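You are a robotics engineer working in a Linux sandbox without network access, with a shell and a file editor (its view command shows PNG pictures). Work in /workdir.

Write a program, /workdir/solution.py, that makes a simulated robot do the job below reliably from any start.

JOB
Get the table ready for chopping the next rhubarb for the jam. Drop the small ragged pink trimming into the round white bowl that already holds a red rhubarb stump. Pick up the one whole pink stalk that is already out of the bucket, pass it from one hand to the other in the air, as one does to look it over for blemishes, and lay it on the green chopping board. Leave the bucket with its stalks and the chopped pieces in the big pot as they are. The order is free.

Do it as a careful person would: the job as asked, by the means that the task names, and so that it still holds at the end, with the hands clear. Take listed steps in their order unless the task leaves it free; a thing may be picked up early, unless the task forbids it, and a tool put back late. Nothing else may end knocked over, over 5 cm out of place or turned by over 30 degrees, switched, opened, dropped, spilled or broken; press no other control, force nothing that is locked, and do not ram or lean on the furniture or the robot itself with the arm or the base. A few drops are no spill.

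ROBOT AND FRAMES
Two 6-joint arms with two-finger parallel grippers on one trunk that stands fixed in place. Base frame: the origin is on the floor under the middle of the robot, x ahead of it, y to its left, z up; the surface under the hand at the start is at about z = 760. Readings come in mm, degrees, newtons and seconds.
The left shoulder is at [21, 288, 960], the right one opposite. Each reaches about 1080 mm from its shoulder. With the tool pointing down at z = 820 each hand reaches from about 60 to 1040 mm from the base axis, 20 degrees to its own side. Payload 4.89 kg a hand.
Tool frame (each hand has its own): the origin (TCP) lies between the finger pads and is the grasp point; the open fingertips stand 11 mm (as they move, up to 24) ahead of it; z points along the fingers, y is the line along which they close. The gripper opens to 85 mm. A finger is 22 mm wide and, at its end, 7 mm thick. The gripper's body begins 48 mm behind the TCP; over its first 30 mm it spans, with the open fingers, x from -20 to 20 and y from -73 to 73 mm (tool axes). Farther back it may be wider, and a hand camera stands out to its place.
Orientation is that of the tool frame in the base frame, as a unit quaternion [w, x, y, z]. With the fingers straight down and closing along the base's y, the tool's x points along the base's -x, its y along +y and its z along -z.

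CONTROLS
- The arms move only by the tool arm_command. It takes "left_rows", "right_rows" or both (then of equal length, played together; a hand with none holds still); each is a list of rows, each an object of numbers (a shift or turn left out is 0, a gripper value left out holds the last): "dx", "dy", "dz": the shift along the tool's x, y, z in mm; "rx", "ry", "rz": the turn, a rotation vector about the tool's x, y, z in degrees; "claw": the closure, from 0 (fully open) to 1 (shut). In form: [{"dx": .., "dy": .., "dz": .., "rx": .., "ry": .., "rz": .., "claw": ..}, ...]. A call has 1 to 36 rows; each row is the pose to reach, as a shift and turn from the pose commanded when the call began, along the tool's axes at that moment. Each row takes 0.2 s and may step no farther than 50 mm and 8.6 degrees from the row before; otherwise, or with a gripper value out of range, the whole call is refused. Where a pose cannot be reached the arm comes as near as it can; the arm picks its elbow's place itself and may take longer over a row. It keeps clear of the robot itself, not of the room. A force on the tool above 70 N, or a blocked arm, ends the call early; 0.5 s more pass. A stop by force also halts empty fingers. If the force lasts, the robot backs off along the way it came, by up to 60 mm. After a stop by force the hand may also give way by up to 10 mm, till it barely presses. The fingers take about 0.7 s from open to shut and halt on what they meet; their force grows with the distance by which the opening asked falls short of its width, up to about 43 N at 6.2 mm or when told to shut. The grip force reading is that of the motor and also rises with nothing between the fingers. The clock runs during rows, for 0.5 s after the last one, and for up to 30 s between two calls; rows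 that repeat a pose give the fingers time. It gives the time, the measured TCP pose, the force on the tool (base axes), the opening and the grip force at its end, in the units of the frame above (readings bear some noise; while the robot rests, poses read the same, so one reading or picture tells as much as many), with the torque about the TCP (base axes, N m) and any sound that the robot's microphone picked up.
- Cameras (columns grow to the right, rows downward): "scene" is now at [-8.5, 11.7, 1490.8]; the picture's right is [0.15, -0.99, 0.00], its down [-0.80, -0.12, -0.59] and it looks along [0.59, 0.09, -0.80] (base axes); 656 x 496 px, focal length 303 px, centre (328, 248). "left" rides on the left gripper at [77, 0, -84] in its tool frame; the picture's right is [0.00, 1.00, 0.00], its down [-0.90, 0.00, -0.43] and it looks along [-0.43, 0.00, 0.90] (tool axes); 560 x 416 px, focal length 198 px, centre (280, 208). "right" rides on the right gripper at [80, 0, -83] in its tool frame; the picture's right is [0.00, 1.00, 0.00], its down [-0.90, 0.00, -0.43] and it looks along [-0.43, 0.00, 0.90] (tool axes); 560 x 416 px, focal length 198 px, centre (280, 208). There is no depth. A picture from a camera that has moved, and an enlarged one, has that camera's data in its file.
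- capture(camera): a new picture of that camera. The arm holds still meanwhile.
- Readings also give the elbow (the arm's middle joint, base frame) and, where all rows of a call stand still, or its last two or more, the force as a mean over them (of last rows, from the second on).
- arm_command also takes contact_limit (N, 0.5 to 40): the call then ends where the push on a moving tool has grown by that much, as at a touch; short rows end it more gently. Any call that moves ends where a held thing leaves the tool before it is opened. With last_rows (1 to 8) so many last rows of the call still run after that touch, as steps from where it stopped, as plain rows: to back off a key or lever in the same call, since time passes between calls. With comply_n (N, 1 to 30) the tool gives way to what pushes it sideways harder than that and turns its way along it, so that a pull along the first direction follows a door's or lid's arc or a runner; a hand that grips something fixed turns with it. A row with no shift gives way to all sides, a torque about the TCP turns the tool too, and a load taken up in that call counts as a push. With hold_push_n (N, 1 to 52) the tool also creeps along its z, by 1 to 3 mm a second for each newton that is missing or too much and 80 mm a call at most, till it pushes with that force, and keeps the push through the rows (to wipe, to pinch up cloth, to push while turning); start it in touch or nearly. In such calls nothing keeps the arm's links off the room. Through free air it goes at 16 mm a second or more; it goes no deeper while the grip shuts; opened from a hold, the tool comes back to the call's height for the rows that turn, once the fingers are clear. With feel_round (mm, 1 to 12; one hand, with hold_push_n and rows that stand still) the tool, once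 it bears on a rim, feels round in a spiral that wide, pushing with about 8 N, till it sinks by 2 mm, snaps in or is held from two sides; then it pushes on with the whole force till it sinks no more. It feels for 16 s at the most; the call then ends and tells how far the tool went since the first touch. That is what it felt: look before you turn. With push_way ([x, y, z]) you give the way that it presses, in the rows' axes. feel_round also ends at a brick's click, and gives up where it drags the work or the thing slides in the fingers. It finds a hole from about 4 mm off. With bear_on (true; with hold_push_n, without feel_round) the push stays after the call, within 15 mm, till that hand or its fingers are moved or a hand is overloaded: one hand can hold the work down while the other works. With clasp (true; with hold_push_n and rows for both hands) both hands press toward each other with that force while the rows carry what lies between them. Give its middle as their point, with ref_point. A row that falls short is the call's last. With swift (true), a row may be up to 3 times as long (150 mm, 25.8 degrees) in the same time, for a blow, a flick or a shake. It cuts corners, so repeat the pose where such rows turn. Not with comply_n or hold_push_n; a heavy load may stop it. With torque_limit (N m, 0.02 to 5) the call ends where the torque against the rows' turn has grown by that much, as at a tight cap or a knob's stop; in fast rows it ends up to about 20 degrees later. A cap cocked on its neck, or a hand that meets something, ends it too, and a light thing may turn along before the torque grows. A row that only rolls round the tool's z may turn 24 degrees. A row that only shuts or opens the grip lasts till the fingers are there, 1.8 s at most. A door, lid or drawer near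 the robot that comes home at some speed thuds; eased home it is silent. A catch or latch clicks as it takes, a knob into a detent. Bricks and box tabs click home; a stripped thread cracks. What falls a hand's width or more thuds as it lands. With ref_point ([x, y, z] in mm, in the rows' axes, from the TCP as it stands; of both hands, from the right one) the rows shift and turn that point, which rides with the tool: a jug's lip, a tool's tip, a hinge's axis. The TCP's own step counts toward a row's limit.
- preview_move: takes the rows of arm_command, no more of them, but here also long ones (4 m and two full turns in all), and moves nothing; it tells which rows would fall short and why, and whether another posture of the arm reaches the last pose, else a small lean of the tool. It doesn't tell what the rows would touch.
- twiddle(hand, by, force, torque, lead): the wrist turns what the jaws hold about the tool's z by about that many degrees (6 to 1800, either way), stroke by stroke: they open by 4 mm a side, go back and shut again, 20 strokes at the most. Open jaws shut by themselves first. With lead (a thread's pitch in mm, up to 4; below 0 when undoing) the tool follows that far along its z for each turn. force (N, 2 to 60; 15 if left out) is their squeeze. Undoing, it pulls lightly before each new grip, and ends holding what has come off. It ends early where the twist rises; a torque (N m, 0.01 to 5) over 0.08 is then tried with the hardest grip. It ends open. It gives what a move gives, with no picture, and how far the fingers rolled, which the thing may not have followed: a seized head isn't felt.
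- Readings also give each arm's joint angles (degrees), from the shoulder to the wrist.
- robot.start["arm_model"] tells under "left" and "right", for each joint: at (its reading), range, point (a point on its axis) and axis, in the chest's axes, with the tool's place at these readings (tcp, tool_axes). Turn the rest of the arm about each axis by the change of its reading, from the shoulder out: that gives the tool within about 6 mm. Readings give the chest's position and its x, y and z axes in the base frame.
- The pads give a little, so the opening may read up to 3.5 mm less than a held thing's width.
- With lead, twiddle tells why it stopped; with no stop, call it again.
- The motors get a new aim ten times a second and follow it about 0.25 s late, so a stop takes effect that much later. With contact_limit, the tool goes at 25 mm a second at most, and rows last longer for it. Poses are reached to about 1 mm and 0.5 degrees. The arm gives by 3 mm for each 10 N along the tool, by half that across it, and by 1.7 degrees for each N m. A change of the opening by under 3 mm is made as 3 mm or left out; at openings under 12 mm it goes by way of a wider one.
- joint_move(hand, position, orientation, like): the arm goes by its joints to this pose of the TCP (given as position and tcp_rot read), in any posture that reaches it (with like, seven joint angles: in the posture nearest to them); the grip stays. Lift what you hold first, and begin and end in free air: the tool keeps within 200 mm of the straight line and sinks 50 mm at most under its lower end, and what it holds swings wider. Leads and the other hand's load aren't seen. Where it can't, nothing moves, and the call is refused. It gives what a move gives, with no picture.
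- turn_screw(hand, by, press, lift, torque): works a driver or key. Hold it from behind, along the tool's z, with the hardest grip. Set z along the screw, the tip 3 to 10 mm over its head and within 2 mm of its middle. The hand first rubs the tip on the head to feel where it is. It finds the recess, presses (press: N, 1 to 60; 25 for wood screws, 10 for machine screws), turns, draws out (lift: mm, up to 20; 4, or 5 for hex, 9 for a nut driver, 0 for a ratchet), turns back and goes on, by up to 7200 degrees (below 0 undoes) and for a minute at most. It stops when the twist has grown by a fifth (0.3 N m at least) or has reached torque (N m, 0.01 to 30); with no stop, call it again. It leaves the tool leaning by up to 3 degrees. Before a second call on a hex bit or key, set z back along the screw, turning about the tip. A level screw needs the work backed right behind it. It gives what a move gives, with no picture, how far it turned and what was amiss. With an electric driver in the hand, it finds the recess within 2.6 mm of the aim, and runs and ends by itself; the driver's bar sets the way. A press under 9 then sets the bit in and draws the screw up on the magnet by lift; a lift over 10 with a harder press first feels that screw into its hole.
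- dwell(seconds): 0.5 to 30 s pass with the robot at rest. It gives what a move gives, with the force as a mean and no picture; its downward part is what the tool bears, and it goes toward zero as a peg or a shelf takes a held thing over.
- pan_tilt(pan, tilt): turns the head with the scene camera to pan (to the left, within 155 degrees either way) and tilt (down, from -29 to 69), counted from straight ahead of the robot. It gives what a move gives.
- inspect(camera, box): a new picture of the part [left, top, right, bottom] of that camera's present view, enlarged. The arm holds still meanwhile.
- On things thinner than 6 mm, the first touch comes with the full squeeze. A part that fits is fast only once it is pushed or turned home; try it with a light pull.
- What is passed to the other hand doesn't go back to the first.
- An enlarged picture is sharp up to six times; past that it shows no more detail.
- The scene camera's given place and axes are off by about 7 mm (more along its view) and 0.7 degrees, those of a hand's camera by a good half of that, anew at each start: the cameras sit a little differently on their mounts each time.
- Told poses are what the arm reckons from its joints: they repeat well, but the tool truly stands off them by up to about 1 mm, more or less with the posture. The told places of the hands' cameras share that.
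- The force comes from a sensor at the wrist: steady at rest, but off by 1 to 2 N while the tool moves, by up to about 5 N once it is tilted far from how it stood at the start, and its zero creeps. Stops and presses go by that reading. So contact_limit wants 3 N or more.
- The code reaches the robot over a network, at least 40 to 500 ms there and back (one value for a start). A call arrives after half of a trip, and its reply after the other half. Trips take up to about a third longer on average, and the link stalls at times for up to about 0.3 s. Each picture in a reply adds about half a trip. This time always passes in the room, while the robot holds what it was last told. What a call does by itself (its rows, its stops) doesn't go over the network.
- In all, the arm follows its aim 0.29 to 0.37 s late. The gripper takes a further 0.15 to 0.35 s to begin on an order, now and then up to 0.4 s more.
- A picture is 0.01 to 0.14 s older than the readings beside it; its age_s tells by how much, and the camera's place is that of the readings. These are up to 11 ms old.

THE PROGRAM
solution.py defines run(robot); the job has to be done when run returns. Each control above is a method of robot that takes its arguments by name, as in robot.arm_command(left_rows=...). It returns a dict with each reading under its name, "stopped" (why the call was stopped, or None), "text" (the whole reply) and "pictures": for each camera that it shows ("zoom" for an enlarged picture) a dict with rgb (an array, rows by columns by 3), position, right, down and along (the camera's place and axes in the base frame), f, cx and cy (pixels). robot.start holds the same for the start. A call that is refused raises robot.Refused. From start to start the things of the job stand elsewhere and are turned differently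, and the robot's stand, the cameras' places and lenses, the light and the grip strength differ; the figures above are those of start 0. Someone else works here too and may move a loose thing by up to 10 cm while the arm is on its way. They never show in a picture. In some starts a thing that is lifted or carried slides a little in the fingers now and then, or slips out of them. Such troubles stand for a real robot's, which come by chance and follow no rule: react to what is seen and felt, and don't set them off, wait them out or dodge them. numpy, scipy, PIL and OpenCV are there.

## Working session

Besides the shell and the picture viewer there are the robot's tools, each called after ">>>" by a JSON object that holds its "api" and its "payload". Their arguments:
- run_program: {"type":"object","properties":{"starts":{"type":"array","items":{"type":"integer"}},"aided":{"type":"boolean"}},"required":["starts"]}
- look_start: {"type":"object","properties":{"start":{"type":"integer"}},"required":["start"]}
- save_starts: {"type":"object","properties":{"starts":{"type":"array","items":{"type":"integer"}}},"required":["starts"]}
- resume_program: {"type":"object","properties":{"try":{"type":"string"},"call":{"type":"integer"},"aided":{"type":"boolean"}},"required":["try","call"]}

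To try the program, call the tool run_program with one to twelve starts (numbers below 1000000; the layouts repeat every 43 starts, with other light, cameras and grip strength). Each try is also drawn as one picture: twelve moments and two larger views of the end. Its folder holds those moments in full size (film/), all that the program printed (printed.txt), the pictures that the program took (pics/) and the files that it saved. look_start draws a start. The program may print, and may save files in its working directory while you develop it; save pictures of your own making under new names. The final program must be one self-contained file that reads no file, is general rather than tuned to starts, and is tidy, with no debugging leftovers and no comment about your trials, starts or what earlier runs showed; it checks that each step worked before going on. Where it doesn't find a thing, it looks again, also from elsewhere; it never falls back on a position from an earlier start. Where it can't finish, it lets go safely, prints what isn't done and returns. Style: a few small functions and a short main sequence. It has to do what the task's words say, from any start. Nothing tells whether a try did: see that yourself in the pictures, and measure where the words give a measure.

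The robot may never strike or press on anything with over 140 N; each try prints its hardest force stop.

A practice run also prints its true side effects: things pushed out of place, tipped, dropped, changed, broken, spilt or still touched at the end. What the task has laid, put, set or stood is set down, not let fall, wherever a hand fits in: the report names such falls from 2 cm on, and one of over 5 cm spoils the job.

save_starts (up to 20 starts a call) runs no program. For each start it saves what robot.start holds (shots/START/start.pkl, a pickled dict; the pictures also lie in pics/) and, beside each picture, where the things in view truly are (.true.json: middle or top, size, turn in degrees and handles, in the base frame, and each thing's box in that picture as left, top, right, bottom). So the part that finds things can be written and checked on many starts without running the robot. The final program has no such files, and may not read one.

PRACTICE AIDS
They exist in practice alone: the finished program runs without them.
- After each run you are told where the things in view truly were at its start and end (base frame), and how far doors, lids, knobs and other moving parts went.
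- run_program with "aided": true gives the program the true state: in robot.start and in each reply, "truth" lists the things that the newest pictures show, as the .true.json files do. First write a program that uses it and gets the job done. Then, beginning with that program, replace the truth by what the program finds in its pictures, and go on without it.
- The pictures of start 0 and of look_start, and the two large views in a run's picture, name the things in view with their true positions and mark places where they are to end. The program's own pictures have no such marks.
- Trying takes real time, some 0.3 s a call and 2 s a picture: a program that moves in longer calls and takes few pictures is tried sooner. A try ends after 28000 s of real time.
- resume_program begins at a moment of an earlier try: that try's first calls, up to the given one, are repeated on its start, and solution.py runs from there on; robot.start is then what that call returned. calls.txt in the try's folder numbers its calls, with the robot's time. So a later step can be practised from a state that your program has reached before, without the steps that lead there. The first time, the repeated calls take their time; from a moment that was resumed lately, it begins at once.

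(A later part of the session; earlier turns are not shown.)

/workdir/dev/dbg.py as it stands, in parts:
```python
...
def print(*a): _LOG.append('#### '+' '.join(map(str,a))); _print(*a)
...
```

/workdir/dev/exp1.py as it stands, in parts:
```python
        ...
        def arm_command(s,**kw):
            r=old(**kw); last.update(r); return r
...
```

>>> {"api": "resume_program", "payload": {"try": "021_start1033", "call": 21, "aided": true}}

```text
start 1033: the program ran to its end; ended at 65 s after 23 calls; force stops 0; side effects: none; picture: runs/026_start1033/film.png
truly, at the start (base frame, mm): rhubarb trimming middle [561.0, -213.0, 765.0], turned 90.0 degrees; scrap bowl middle [710.0, -180.0, 794.0], turned 90.0 degrees; rhubarb stalk middle [358.0, 192.0, 769.0], turned 122.0 degrees; chopping board middle [374.0, -179.0, 764.0], turned 91.0 degrees; rhubarb stalk middle [540.0, -520.0, 988.0], turned 88.0 degrees; rhubarb stalk middle [481.0, -473.0, 1023.0], turned 97.0 degrees; rhubarb stalk middle [527.0, -498.0, 959.0], turned -9.0 degrees; rhubarb stalk middle [496.0, -452.0, 959.0], turned 40.0 degrees; rhubarb stalk middle [565.0, -534.0, 933.0], turned -31.0 degrees; rhubarb stalk middle [539.0, -479.0, 907.0], turned 7.0 degrees; rhubarb stalk middle [518.0, -507.0, 897.0], turned 1.0 degrees; rhubarb stalk middle [497.0, -515.0, 913.0], turned -7.0 degrees; rhubarb stalk middle [565.0, -540.0, 874.0], turned -22.0 degrees; bucket handle middle [542.0, -529.0, 885.0], turned to -0.0 degrees (shut 0.0, open 251.0); rhubarb stalk middle [471.0, -523.0, 934.0], turned 119.0 degrees; rhubarb stalk middle [508.0, -547.0, 914.0], turned -66.0 degrees
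truly, at the end (base frame, mm): rhubarb trimming middle [568.0, -215.0, 765.0], turned 102.0 degrees; scrap bowl middle [710.0, -180.0, 794.0], turned 90.0 degrees; rhubarb stalk middle [358.0, 192.0, 769.0], turned 122.0 degrees; chopping board middle [374.0, -179.0, 764.0], turned 91.0 degrees; wrist strap middle [519.0, -403.0, 762.0]; wooden spoon middle [680.0, -418.0, 768.0], turned 90.0 degrees; camera remote middle [630.0, -423.0, 766.0], turned 82.0 degrees; rhubarb stalk middle [461.0, -439.0, 902.0], turned 95.0 degrees; rhubarb stalk middle [539.0, -479.0, 907.0], turned 7.0 degrees; rhubarb stalk middle [496.0, -452.0, 959.0], turned 40.0 degrees; stock pot middle [663.0, 124.0, 840.0], turned 94.0 degrees; rhubarb stalk middle [427.0, -486.0, 901.0], turned 58.0 degrees; bucket handle middle [542.0, -529.0, 885.0], turned to -0.0 degrees (shut 0.0, open 251.0); rhubarb stalk middle [402.0, -437.0, 962.0], turned 91.0 degrees; rhubarb stalk middle [497.0, -515.0, 913.0], turned -7.0 degrees; rhubarb stalk middle [527.0, -498.0, 959.0], turned -9.0 degrees
truly, parts that move: bucket handle turns from 0 (shut) to 251 (open) degrees: -0 at the start, -0 to -0 on the way, -0 at the end
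786.9 [573.3, -202.3, 791.8] 7.9 [-0.6, -0.5, 8.2] [([565.0, -228.0, 765.0], 103.0, 6)]
785.4 [573.3, -202.8, 790.8] 8.6 [-0.7, -2.4, 8.0] [([565.0, -228.0, 765.0], 102.0, 5)]
783.6 [573.3, -203.6, 787.5] 33.5 [-0.9, -4.2, 6.8] [([565.0, -217.0, 765.0], 107.0, 13)]
782.0 [574.0, -202.1, 790.5] 10.1 [-0.5, 1.6, 16.5] [([566.0, -226.0, 765.0], 101.0, 11)]
779.2 [572.8, -201.4, 784.1] 34.9 [-1.5, 1.7, 10.1] [([567.0, -214.0, 765.0], 101.0, 3)]
```

```bash
cd /workdir && cat > solution.py <<'E'
import numpy as np
def run(robot):
    def tell(r):
        T=r.get('truth') or []; T=T['things'] if isinstance(T,dict) else T
        return [(t['centre'],t['yaw'],t['tilt']) for t in T if 'trimming' in t['name']]
    g=robot.start['left_finger_gap']
    r=robot.arm_command(left_rows=[{'claw':1-(g-1.5)/85}]); print(r['left_finger_gap'],r['left_finger_force'])
    for k in range(7):
        r=robot.arm_command(left_rows=[{'dz':-7},{'dz':-15}])
        print(r['left_position'],r['left_finger_gap'],r['left_finger_force'],r['stopped'],tell(robot.capture(camera='left')))
    for k in range(5):
        r=robot.arm_command(left_rows=[{'dy':(-1)**k*d} for d in range(5,80,5)])
        print(r['left_position'],r['left_finger_gap'],r['stopped'],tell(robot.capture(camera='left')))
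E
```

```text
(no output)
```

>>> {"api": "resume_program", "payload": {"try": "021_start1033", "call": 21, "aided": true}}

```text
start 1033: the program ran to its end; ended at 61 s after 25 calls; force stops 0; side effects: trimming is still touched; picture: runs/027_start1033/film.png
truly, at the start (base frame, mm): rhubarb trimming middle [561.0, -213.0, 765.0], turned 90.0 degrees; scrap bowl middle [710.0, -180.0, 794.0], turned 90.0 degrees; rhubarb stalk middle [358.0, 192.0, 769.0], turned 122.0 degrees; chopping board middle [374.0, -179.0, 764.0], turned 91.0 degrees; rhubarb stalk middle [540.0, -520.0, 988.0], turned 88.0 degrees; rhubarb stalk middle [481.0, -473.0, 1023.0], turned 97.0 degrees; rhubarb stalk middle [527.0, -498.0, 959.0], turned -9.0 degrees; rhubarb stalk middle [496.0, -452.0, 959.0], turned 40.0 degrees; rhubarb stalk middle [565.0, -534.0, 933.0], turned -31.0 degrees; rhubarb stalk middle [539.0, -479.0, 907.0], turned 7.0 degrees; rhubarb stalk middle [518.0, -507.0, 897.0], turned 1.0 degrees; rhubarb stalk middle [497.0, -515.0, 913.0], turned -7.0 degrees; rhubarb stalk middle [565.0, -540.0, 874.0], turned -22.0 degrees; bucket handle middle [542.0, -529.0, 885.0], turned to -0.0 degrees (shut 0.0, open 251.0); rhubarb stalk middle [471.0, -523.0, 934.0], turned 119.0 degrees; rhubarb stalk middle [508.0, -547.0, 914.0], turned -66.0 degrees
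truly, at the end (base frame, mm): rhubarb trimming middle [574.0, -287.0, 869.0], turned 88.0 degrees; scrap bowl middle [710.0, -180.0, 794.0], turned 90.0 degrees; rhubarb stalk middle [358.0, 192.0, 769.0], turned 122.0 degrees; chopping board middle [374.0, -179.0, 764.0], turned 91.0 degrees; wrist strap middle [519.0, -403.0, 762.0]; shutter button middle [628.0, -423.0, 772.0], slid to -0.0 (shut 0.0, open 2.0); rhubarb stalk middle [496.0, -452.0, 959.0], turned 40.0 degrees; rhubarb stalk middle [461.0, -439.0, 902.0], turned 95.0 degrees; camera remote middle [630.0, -423.0, 766.0], turned 82.0 degrees; rhubarb stalk middle [539.0, -479.0, 907.0], turned 7.0 degrees; wooden spoon middle [680.0, -418.0, 768.0], turned 90.0 degrees; rhubarb stump middle [719.0, -178.0, 783.0], turned 90.0 degrees; rhubarb stalk middle [527.0, -498.0, 959.0], turned -9.0 degrees; rhubarb stalk middle [402.0, -437.0, 962.0], turned 91.0 degrees; rhubarb stalk middle [427.0, -486.0, 901.0], turned 58.0 degrees; rhubarb stalk middle [497.0, -515.0, 913.0], turned -7.0 degrees
truly, parts that move: bucket handle turns from 0 (shut) to 251 (open) degrees: -0 at the start, -0 to -0 on the way, -0 at the end; shutter button slides from 0 (shut) to 2 (open) mm: -0 at the start, -0 to -0 on the way, -0 at the end
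29.2 4.5
[552.2, -202.7, 798.7] 29.2 4.3 None [([562.0, -212.0, 780.0], 88.0, 4)]
[553.3, -202.8, 813.7] 29.2 4.6 None [([564.0, -212.0, 795.0], 88.0, 4)]
[554.8, -202.4, 828.9] 29.2 4.0 None [([565.0, -212.0, 810.0], 88.0, 4)]
[556.3, -202.5, 843.4] 29.2 4.3 None [([566.0, -212.0, 825.0], 88.0, 4)]
[557.1, -202.4, 858.4] 29.2 4.0 None [([567.0, -212.0, 839.0], 88.0, 4)]
[558.9, -202.4, 873.1] 29.2 4.2 None [([569.0, -212.0, 854.0], 88.0, 4)]
[560.0, -202.2, 887.7] 29.2 4.3 None [([570.0, -212.0, 869.0], 88.0, 4)]
[564.2, -276.3, 888.6] 29.2 None [([574.0, -286.0, 870.0], 88.0, 4)]
[560.3, -202.0, 888.3] 29.2 None [([571.0, -212.0, 869.0], 88.0, 4)]
[563.7, -276.8, 888.8] 29.2 None [([574.0, -286.0, 870.0], 88.0, 4)]
[559.4, -201.7, 887.5] 29.2 None [([570.0, -212.0, 869.0], 88.0, 4)]
[563.5, -277.1, 888.5] 29.2 None [([574.0, -287.0, 869.0], 88.0, 4)]
```

```bash
cd /workdir; ls dev; cat dev/build.sh; wc -l dev/p*.py; cat dev/p1_head.py dev/p2_see.py
```

```text
aided0.py
brief.py
build.sh
common.py
core.py
creep.py
data.py
dbg.py
esc.py
ev1.py
ev2.py
ev3.py
exp1.py
fk.py
inj.sh
inject.py
inject2.py
lib0.py
moved.py
p1_head.py
p2_old.py
p2_see.py
p3_move.py
p4_job.py
room.py
slide.py
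t.py
t2.py
tset.py
cd /workdir/dev; cat p1_head.py p2_see.py p3_move.py p4_job.py > core.py
if [ "$1" = final ]; then cp core.py ../solution.py; else cat core.py dbg.py > ../solution.py; fi
   76 dev/p1_head.py
  178 dev/p2_old.py
  196 dev/p2_see.py
  181 dev/p3_move.py
  369 dev/p4_job.py
 1000 total
"""Drop the rhubarb trimming into the scrap bowl, then pass the loose stalk from
the right hand to the left in the air and lay it on the chopping board.

Lengths are in mm and angles in degrees, in the base frame unless said otherwise.
"""
from collections import namedtuple
from contextlib import suppress
from itertools import product

import cv2
import numpy as np
from scipy import ndimage
from scipy.spatial.transform import Rotation

TABLE = 760.0
UP = np.array([0.0, 0.0, 1.0])

# Sizes of the things.
STALK_LENGTH = 340.0
BOARD_LENGTH, BOARD_WIDTH, BOARD_HEIGHT = 298.0, 205.0, 8.0
BOWL_RADIUS, BOWL_HEIGHT = 75.0, 68.0
POT_RADIUS, POT_HEIGHT, POT_HANDLE = 116.0, 160.0, 55.0
BUCKET_RADIUS, BUCKET_HEIGHT = 125.0, 220.0
STALKS_REACH = 420.0            # the wrists keep this far from the bucket's middle if they can

# The robot.
FULL_GAP, EMPTY_GAP = 85.0, 0.5
WRIST_BACK, WRIST_ASIDE, WRIST_LINK = 242.0, 134.0, 100.0
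EASY_STRETCH, EASY_ROLL = 785.0, 150.0

# Heights of the TCP.
OVER_STALKS, OVER_POT, OVER_BOWL, OVER_BOARD = TABLE + 560, TABLE + 230, TABLE + 160, TABLE + 110
PASSING = TABLE + 140

OPEN_GAP = 58.0
GRIP_OFFSET = {"right": 45.0, "left": 55.0}     # from the stalk's middle
GRIP_LEAN = {"right": 0, "left": -15}           # outward, to leave room for the other hand
SLOPE_ERROR = 3.0                               # of a held stalk in the hand camera's slanted view
TRIES = 6

Thing = namedtuple("Thing", "centre axis")      # axis: unit vector along its length
Blob = namedtuple("Blob", "centre axis length width area mask")
Plan = namedtuple("Plan", "position pose gap")


class Trouble(Exception):
    """A step did not work out."""


def heading(angle):
    return np.array([np.cos(np.radians(angle)), np.sin(np.radians(angle)), 0.0])


def bearing(vector):
    return np.degrees(np.arctan2(vector[1], vector[0]))


def at_height(point, z):
    return np.array([point[0], point[1], z])


def level(vector):
    """The horizontal unit vector in the direction of this one."""
    return heading(bearing(vector))


def apart(a, b):
    """Horizontal distance."""
    return np.linalg.norm(np.asarray(a)[..., :2] - np.asarray(b)[..., :2], axis=-1)


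def alike(a, b, distance, angle):
    """Whether two sightings of a long thing agree."""
    return apart(a.centre, b.centre) < distance and abs(a.axis @ b.axis) > np.cos(np.radians(angle))


# ---------------------------------------------------------------- seeing

class View:
    """A picture laid onto a plane, with its colours sorted into masks."""

    def __init__(self, picture, centre, span, cell=2.0, axes=((1, 0, 0), (0, 1, 0))):
        self.cell = cell
        rows, columns = (np.arange(-s / 2, s / 2, cell) for s in span)
        self.points = centre + rows[:, None, None] * axes[0] + columns[:, None] * axes[1]
        rays = self.points - picture["position"]
        depth = np.maximum(rays @ picture["along"], 1e-3)
        u = picture["cx"] - 0.5 + picture["f"] * (rays @ picture["right"]) / depth
        v = picture["cy"] - 0.5 + picture["f"] * (rays @ picture["down"]) / depth
        image = cv2.GaussianBlur(np.asarray(picture["rgb"], np.float32), (0, 0), 0.8)
        colours = cv2.remap(image, u.astype(np.float32), v.astype(np.float32), cv2.INTER_LINEAR)
        self.sort_colours(colours, image)

    def sort_colours(self, colours, image):
        """The table's wood is the reference for brightness and hue."""
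        r, g, b = image.reshape(-1, 3).T
        wood = image.reshape(-1, 3)[(r > 50) & (g < 0.55 * r) & (g > 1.3 * b)]
        wood = np.median(wood, axis=0) if len(wood) > 500 else np.array([130.0, 53.0, 26.0])
        r, g, b = np.moveaxis(colours / wood[0], -1, 0)
        self.light = r
        self.redness = (r - g) / (r + 0.02)
        self.rosiness = (b - g) / np.maximum(r - g, 0.05) - (wood[2] - wood[1]) / (wood[0] - wood[1])
        self.pink = (self.rosiness > 0.27) & (self.redness > 0.42) & (r > 0.3)
        self.brown = (self.redness > 0.22) & (self.redness < 0.48) & (r > 0.22) & (r < 1.0) & (b < g)
        self.green = (g > 0.92 * r) & (g > 1.6 * b) & (g > 0.4)
        self.grey = (abs(self.redness) < 0.2) & (b > 0.62 * g) & (b < 1.2 * g) & (g > 0.2)
        self.white = self.grey & (g > 0.55)
        # Glare adds white to the linear colours, which leaves their differences as they are.
        r, g, b, wood = r ** 2.2, g ** 2.2, b ** 2.2, (wood / wood[0]) ** 2.2
        self.chroma = (r - g) / (wood[0] - wood[1])
        self.tint = (b - g) / np.maximum(r - g, 0.05) - (wood[2] - wood[1]) / (wood[0] - wood[1])

    def blur(self, values, radius):
        return cv2.GaussianBlur(values.astype(np.float32), (0, 0), radius / self.cell)

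    def disc(self, radius):
        return cv2.getStructuringElement(cv2.MORPH_ELLIPSE, (2 * int(radius / self.cell) + 1,) * 2)

    def tidy(self, mask, close=0, strip=0):
        """Fill gaps up to the one radius, then strip off parts under the other."""
        mask = cv2.morphologyEx(mask.astype(np.uint8), cv2.MORPH_CLOSE, self.disc(close))
        return cv2.morphologyEx(mask, cv2.MORPH_OPEN, self.disc(strip)) > 0

    def blob(self, mask):
        points = self.points[mask]
        mean = points.mean(axis=0)
        axes = np.linalg.eigh(np.cov(points.T))[1]
        along, across = (points - mean) @ axes[:, 2], (points - mean) @ axes[:, 1]
        centre = mean + axes[:, 2] * (along.max() + along.min()) / 2
        return Blob(centre, axes[:, 2], np.ptp(along), 3.5 * across.std(),
                    len(points) * self.cell ** 2, mask)

    def blobs(self, mask, least):
        """The mask's connected parts of at least this area, largest first."""
        labels, _ = ndimage.label(mask)
        areas = np.bincount(labels[mask], minlength=1) * self.cell ** 2
        return [self.blob(labels == k) for k in np.argsort(-areas) if areas[k] >= least]

    def around(self, mask, radius):
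        return (cv2.dilate(mask.astype(np.uint8), self.disc(radius)) > 0) & ~mask


def find_rim(view, mask, radius, least, contents=None):
    """The centre of the circle of about this radius that best bounds a patch of the mask and holds the contents."""
    reach = int(1.2 * radius / view.cell)
    steps = np.arange(-reach, reach + 1) * view.cell
    distance = np.hypot(steps[:, None], steps)

    def share(of, inner, outer):
        ring = ((distance >= inner) & (distance < outer)).astype(np.float32)
        return cv2.filter2D(of.astype(np.float32), -1, ring / ring.sum(), borderType=cv2.BORDER_CONSTANT)

    radii = radius * np.array([1, 1.04, 1.08])
    score = np.max([share(mask, r - 8, r - 1) - share(mask, r, r + 7) for r in radii], axis=0)
    score = np.minimum(score, 1.2 * share(mask, 0.55 * radius, radius))
    if contents is not None:
        score[share(contents, 0, 0.8 * radius) < 0.004] = 0
    best = np.unravel_index(score.argmax(), score.shape)
    return view.points[best] if score[best] > least else None


def find_bowl(picture, near, span):
    """The white bowl with something red in it: the middle of its rim."""
    view = View(picture, at_height(near, TABLE + BOWL_HEIGHT), span)
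    red = (view.rosiness > 0.25) & (view.redness > 0.33) & (view.light > 0.2)
    return find_rim(view, view.white & (view.light > 0.7), BOWL_RADIUS, 0.38, red)


def find_pot(picture, near, span):
    """The middle of the pot's rim."""
    view = View(picture, at_height(near, TABLE + POT_HEIGHT), span, cell=3.0)
    return find_rim(view, view.grey, POT_RADIUS, 0.4)


def find_bucket(picture, near, span):
    """The bucket's middle, behind the rim where its white wall gives way to the dark stalks."""
    view = View(picture, at_height(near, TABLE + BUCKET_HEIGHT), span, cell=3.0)
    stalks = view.tidy((view.rosiness > 0.15) & (view.redness > 0.4) & (view.light < 0.8), close=6, strip=15)
    stalks, wall = view.blur(stalks, 25), view.blur(view.tidy(view.white, close=3, strip=6), 25)
    rays, slope = (view.points - picture["position"])[..., :2], np.dstack(np.gradient(stalks - wall))
    facing = (rays * slope).sum(axis=2) / (np.linalg.norm(rays, axis=2) * np.linalg.norm(slope, axis=2) + 1e-9)
    meeting = stalks * wall * (facing > 0.3)
    rims = view.blobs(meeting > max(0.035, 0.6 * meeting.max()), 30)
    if not rims:
        return None
    middle = view.points[max(rims, key=lambda b: meeting[b.mask].sum()).mask].mean(axis=0)
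    return middle + 0.85 * BUCKET_RADIUS * level(middle - picture["position"])


def find_board(picture, near, span):
    """The green board without its tab; things may hide parts of it."""
    view = View(picture, at_height(near, TABLE + BOARD_HEIGHT), span)
    patches = view.blobs(view.tidy(view.green, close=14, strip=14), 2000)
    if not patches:
        return None
    parts = [p for p in patches if apart(p.centre, patches[0].centre) < 0.8 * BOARD_LENGTH]
    points = np.vstack([view.points[p.mask] for p in parts])
    angle = cv2.minAreaRect(points[:, :2].astype(np.float32))[2]
    centre, sides = np.zeros(3), []
    for axis in (heading(angle), heading(angle + 90)):
        counts, edges = np.histogram(points @ axis, bins=int(np.ptp(points @ axis) / 4))
        full = np.flatnonzero(counts * view.cell ** 2 / 4 > 75)
        low, high = (edges[full[0]], edges[full[-1] + 1]) if len(full) else (0, 0)
        centre += axis * (low + high) / 2
        sides.append(high - low)
    if abs(max(sides) - BOARD_LENGTH) > 25 or abs(min(sides) - BOARD_WIDTH) > 25:
        return None
    return Thing(at_height(centre, TABLE + BOARD_HEIGHT), heading(angle + 90 * np.argmax(sides)))


def find_stalk(picture, near, span):
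    """The one whole stalk that lies by itself."""
    view = View(picture, at_height(near, TABLE + 12), span)
    red_on_green = view.tidy(view.green, close=22) & (view.redness > 0.3)
    rods = [b for b in view.blobs(view.tidy(view.pink | red_on_green, close=5, strip=4), 2500)
            if 0.82 < b.length / STALK_LENGTH < 1.15 and b.width < 36]
    if not rods:
        return None
    rod = max(rods, key=lambda b: np.median(view.rosiness[b.mask]))
    return Thing(rod.centre, rod.axis)


def brown_body(view, tip):
    """How well a brown patch of the trimming's size adjoins a pink tip, and the way to it."""
    brown = (view.tint < -0.12) & (view.chroma < 0.7) & (view.redness > 0.1) & (view.light > 0.2)
    offsets = view.points[brown & (apart(view.points, tip) < 70)] - tip
    fits = []
    for angle in range(0, 360, 3):
        along, across = offsets @ heading(angle), abs(offsets @ heading(angle + 90))
        weights = np.clip(1.5 - across / 14, -0.6, 1)[(along > 24) & (along < 54) & (across < 40)]
        fits.append((weights.sum() * view.cell ** 2 / 630, angle))
    fit, angle = max(fits)
    return min(fit, 1.0), heading(angle)


def find_trimming(picture, near, span, bowl):
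    """The trimming lying outside the bowl: the middle of its small pink end, and the way to its brown body."""
    view = View(picture, at_height(near, TABLE + 8), span, cell=1.5)
    tint = np.clip(view.tint, -0.05, 0.2) * (view.chroma > 0.2)
    bare = view.green | (view.chroma > 0.1) & (abs(view.tint + 0.1) < 0.2)
    best, best_score = None, 0.22
    for tip in view.blobs(view.blur(tint, 3) - view.blur(tint, 30) > 0.055, 300):
        in_dish = apart(tip.centre, bowl) < 0.6 * BOWL_RADIUS or view.white[view.around(tip.mask, 25)].mean() > 0.4
        if in_dish or tip.length > 53 or tip.width < 14:
            continue
        fit, axis = brown_body(view, tip.centre)
        openness = bare[abs(apart(view.points, tip.centre + 18 * axis) - 57) < 12].mean()
        score = fit * openness * min(np.percentile(view.chroma[tip.mask], 75), 1.0)
        if openness > 0.5 and score > best_score:
            best, best_score = Thing(tip.centre, axis), score
    return best


def find_held_stalk(picture, grip, outward):
    """How far a held stalk sticks out from the grip, and its upward slope, in the upright plane through it."""
    view = View(picture, grip + 170 * outward - 25 * UP, (300, 240), axes=(outward, UP))
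    rods = [b for b in view.blobs(view.tidy(view.pink, close=5, strip=5), 1500) if b.length > 80 and b.width < 60]
    if not rods:
        return None
    axis = rods[0].axis * np.sign(rods[0].axis @ outward)
    return (rods[0].centre - grip) @ outward + rods[0].length / 2, np.degrees(np.arcsin(axis[2]))


def trimming_in_bowl(picture, bowl):
    """Whether the bowl shows the trimming's bright pink or its brown besides the dark stump."""
    view = View(picture, at_height(bowl, TABLE + BOWL_HEIGHT), (2 * BOWL_RADIUS,) * 2, cell=1.0)
    inside = apart(view.points, bowl) < BOWL_RADIUS - 4
    pink = view.tidy(view.pink & (view.light > 0.9) & inside, strip=2)
    brown = view.tidy(view.brown & (view.rosiness < 0.15) & inside, strip=3)
    return pink.sum() + brown.sum() > 250
```

```bash
cd /workdir; cat dev/p3_move.py
```

```text
# ---------------------------------------------------------------- moving

def attitude(yaw, lean=0.0, toward=None):
    """Fingers down, the camera behind as the hand faces yaw, the wrist leaning ahead or toward a bearing."""
    return np.r_[yaw, lean * heading(yaw if toward is None else toward)[:2]]


def turned(pose, yaw):
    """The attitude turned about the upright to this yaw."""
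    return attitude(yaw, np.linalg.norm(pose[1:]), bearing(pose[1:]) + yaw - pose[0])


def leant(pose, lean):
    """The attitude with the wrist leaning this much further ahead."""
    return np.r_[pose[0], pose[1:] + lean * heading(pose[0])[:2]]


def swing(a, b):
    """The turn between two attitudes."""
    return abs(a[0] - b[0]) + np.linalg.norm(a[1:] - b[1:])


def rotation(pose):
    """The tool's orientation for an attitude."""
    lean = Rotation.from_rotvec([-pose[2], pose[1], 0], degrees=True)
    return lean * Rotation.from_euler("ZY", [pose[0], 180], degrees=True)


def backed_off(plan, distance):
    """The TCP's place this far before the planned one, along the fingers."""
    return plan.position - distance * rotation(plan.pose).apply(UP)


def tips_ahead(gap):
    """How far the fingertips stand ahead of the TCP."""
    return np.sqrt(57.5 ** 2 - (gap / 2 - 5.5) ** 2) - 33


def touching(point, surface, pose, gap):
    """The plan that sets the fingertips on a level surface, about this point."""
    fingers = rotation(pose).apply(UP)
    tips = at_height(point, surface + 11 * np.linalg.norm(fingers[:2]))
    return Plan(tips - tips_ahead(gap) * fingers, pose, gap)


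class Hand:
    def __init__(self, robot, side):
        self.robot, self.side = robot, side
        self.sign = 1 if side == "left" else -1
        self.base = np.add(robot.start["chest position"], robot.start["arm_model"][side]["point"][0])
        self.attitude = np.zeros(3)
        self.holding = self.picture = None
        self.read(robot.start)

    def read(self, reply):
        self.position = np.array(reply[self.side + "_position"], float)
        self.rotation = Rotation.from_quat(np.roll(reply[self.side + "_tcp_rot"], -1))
        self.gap = reply[self.side + "_finger_gap"]
        wrist = -self.rotation.apply(UP)
        lean = np.degrees(np.arccos(min(wrist[2], 1.0))) * level(wrist)[:2]
        yaw = (rotation(np.r_[0, lean]).inv() * self.rotation).as_rotvec(degrees=True)[2]
        self.attitude = np.r_[self.attitude[0] - (self.attitude[0] + yaw + 180) % 360 + 180, lean]

    def command(self, rows, **options):
        """Send rows and tell whether they were stopped; a load that is lost is trouble."""
        reply = self.robot.arm_command(**{self.side + "_rows": rows}, **options)
        self.read(reply)
        if self.holding and (self.gap < EMPTY_GAP or "left the tool" in str(reply["stopped"])):
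            lost, self.holding = self.holding, None
            raise Trouble(f"the {lost} slipped out of the {self.side} hand")
        return bool(reply["stopped"])

    def rows(self, position, pose, shares):
        inverse, rows = self.rotation.inv(), []
        for share in shares:
            shift = inverse.apply(share * (position - self.position))
            turn = inverse * rotation(self.attitude + share * (pose - self.attitude))
            values = np.r_[shift, turn.as_rotvec(degrees=True)].tolist()
            rows.append(dict(zip(("dx", "dy", "dz", "rx", "ry", "rz"), values)))
        return rows

    def move(self, position, pose=None, gap=None):
        """A straight move through free air that starts and ends softly."""
        pose = self.attitude if pose is None else pose
        step = 18 if self.holding else 30
        count = 2 + int(max(np.linalg.norm(position - self.position) / step, swing(pose, self.attitude) / 5))
        if count > 35:
            self.move((self.position + position) / 2, (self.attitude + pose) / 2, gap)
            return self.move(position, pose)
        t = np.minimum(np.arange(1, count + 2) / count, 1)
        rows = self.rows(position, pose, t * t * (3 - 2 * t))
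        if gap is not None:
            rows[0]["claw"] = 1 - gap / FULL_GAP
        if self.command(rows) or np.linalg.norm(position - self.position) > 25:
            raise Trouble(f"the {self.side} hand could not finish a move")

    def feel(self, position, force=4.0):
        """Creep toward a position; tells whether something was touched first."""
        count = min(36, 1 + int(np.linalg.norm(position - self.position) / 4))
        return self.command(self.rows(position, self.attitude, np.arange(1, count + 1) / count), contact_limit=force)

    def land(self, position, force=4.0, slack=14):
        """Feel down to the surface on which the TCP would stand at this position."""
        self.feel(position - 6 * UP, force)
        if self.position[2] > position[2] + slack:
            raise Trouble(f"something is in the way under the {self.side} hand")

    def drag(self, shift):
        """Slide along the table, pressing lightly on what is under the fingertips."""
        rows = self.rows(self.position + shift, self.attitude, np.linspace(0, 1, 16))
        self.command(rows, hold_push_n=6, push_way=self.rotation.inv().apply(-UP).tolist())

    def grip(self, name, thinnest, widest):
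        self.command([{"claw": 1.0}])
        if not thinnest < self.gap < widest:
            self.release()
            raise Trouble(f"the {self.side} hand did not get hold of the {name}")
        self.holding = name

    def release(self):
        self.holding = None
        self.command([{"claw": max(0.0, 1 - max(48, self.gap + 15) / FULL_GAP)}])

    def tip_height(self):
        return self.position[2] - touching(self.position, 0, self.attitude, self.gap).position[2]

    def look(self):
        self.picture = self.robot.capture(camera=self.side)["pictures"][self.side]
        return self.picture

    def seek(self, finder, near, span, name):
        """Look for a thing with the hand's camera, and once more from higher up if need be."""
        found = finder(self.look(), near, span)
        if found is None:
            self.move(self.position + 70 * UP + 40 * level(self.base - self.position))
            found = finder(self.look(), near, span)
        if found is None:
            raise Trouble(f"the {name} is no longer where it was seen")
        return found

    def body(self, position, pose, gap):
        """Balls (x, y, z, radius) that cover the hand, camera and wrist; the arm's stretch and the wrist's roll."""
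        turn = rotation(pose)
        fingers = turn.apply(UP)
        outer = position - WRIST_BACK * fingers
        offset = np.degrees(np.arcsin(min(1.0, WRIST_ASIDE / apart(outer, self.base))))
        azimuth = bearing(outer - self.base) + self.sign * offset
        link = np.cross(fingers, heading(azimuth + 90))
        inner = outer - WRIST_LINK * link / np.linalg.norm(link)
        forearm = inner + self.sign * WRIST_ASIDE * heading(azimuth + 90)
        stretch = np.hypot((inner - self.base) @ heading(azimuth), inner[2] - self.base[2])
        finger = [(gap / 2 + 2, 12, 9), (gap / 2 + 10, -10, 13), (gap / 2 + 20, -30, 13),
                  (44 + gap / 6, -55, 14), (44 + gap / 6, -78, 14)]
        hand = np.array([(0, side * y, z, r) for y, z, r in finger for side in (-1, 1)]
                        + [(0, 0, z, 42) for z in (-105, -150, -195)] + [(55, 0, -115, 15), (85, 0, -95, 24)])
        wrist = [np.r_[joint, 62] for joint in (outer, inner, (inner + forearm) / 2, forearm)]
        return np.vstack([np.c_[position + turn.apply(hand[:, :3]), hand[:, 3]], wrist]), stretch, pose[0] - azimuth


def room_to_bowl(balls, bowl):
    rounding = np.clip((balls[:, 2] + balls[:, 3] - TABLE + 10) / (BOWL_HEIGHT + 10), 0, 1) ** 0.35
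    aside = np.maximum(apart(balls, bowl) - BOWL_RADIUS * rounding, 0)
    return (np.hypot(aside, np.maximum(balls[:, 2] - bowl[2], 0)) - balls[:, 3]).min()


def room_to_pot(balls, pot):
    handle = POT_HANDLE * (balls[:, 2] + balls[:, 3] > pot[2] - 50)
    aside = np.maximum(apart(balls, pot) - POT_RADIUS - handle, 0)
    return (np.hypot(aside, np.maximum(balls[:, 2] - pot[2], 0)) - balls[:, 3]).min()


def strain(hand, plan, bowl, pot, bucket):
    """How awkward a plan and its approach are: near things, near the bucket's stalks, or near the arm's limits."""
    balls, stretch, roll = hand.body(*plan)
    way = np.vstack([balls - np.r_[rotation(plan.pose).apply(d * UP), 0] for d in (0, 35, 70, 105)])
    room = min(room_to_pot(way, pot), np.inf if bowl is None else room_to_bowl(way, bowl))
    too_near = np.maximum(STALKS_REACH - apart(balls[-5:-2], bucket), 0)
    return (0.1 * max(0.0, 18 - room) ** 2 + 0.002 * (too_near ** 2).sum()
            + 0.1 * max(0.0, stretch - EASY_STRETCH) ** 2 + 0.5 * max(0.0, abs(roll) - EASY_ROLL) ** 2)
```

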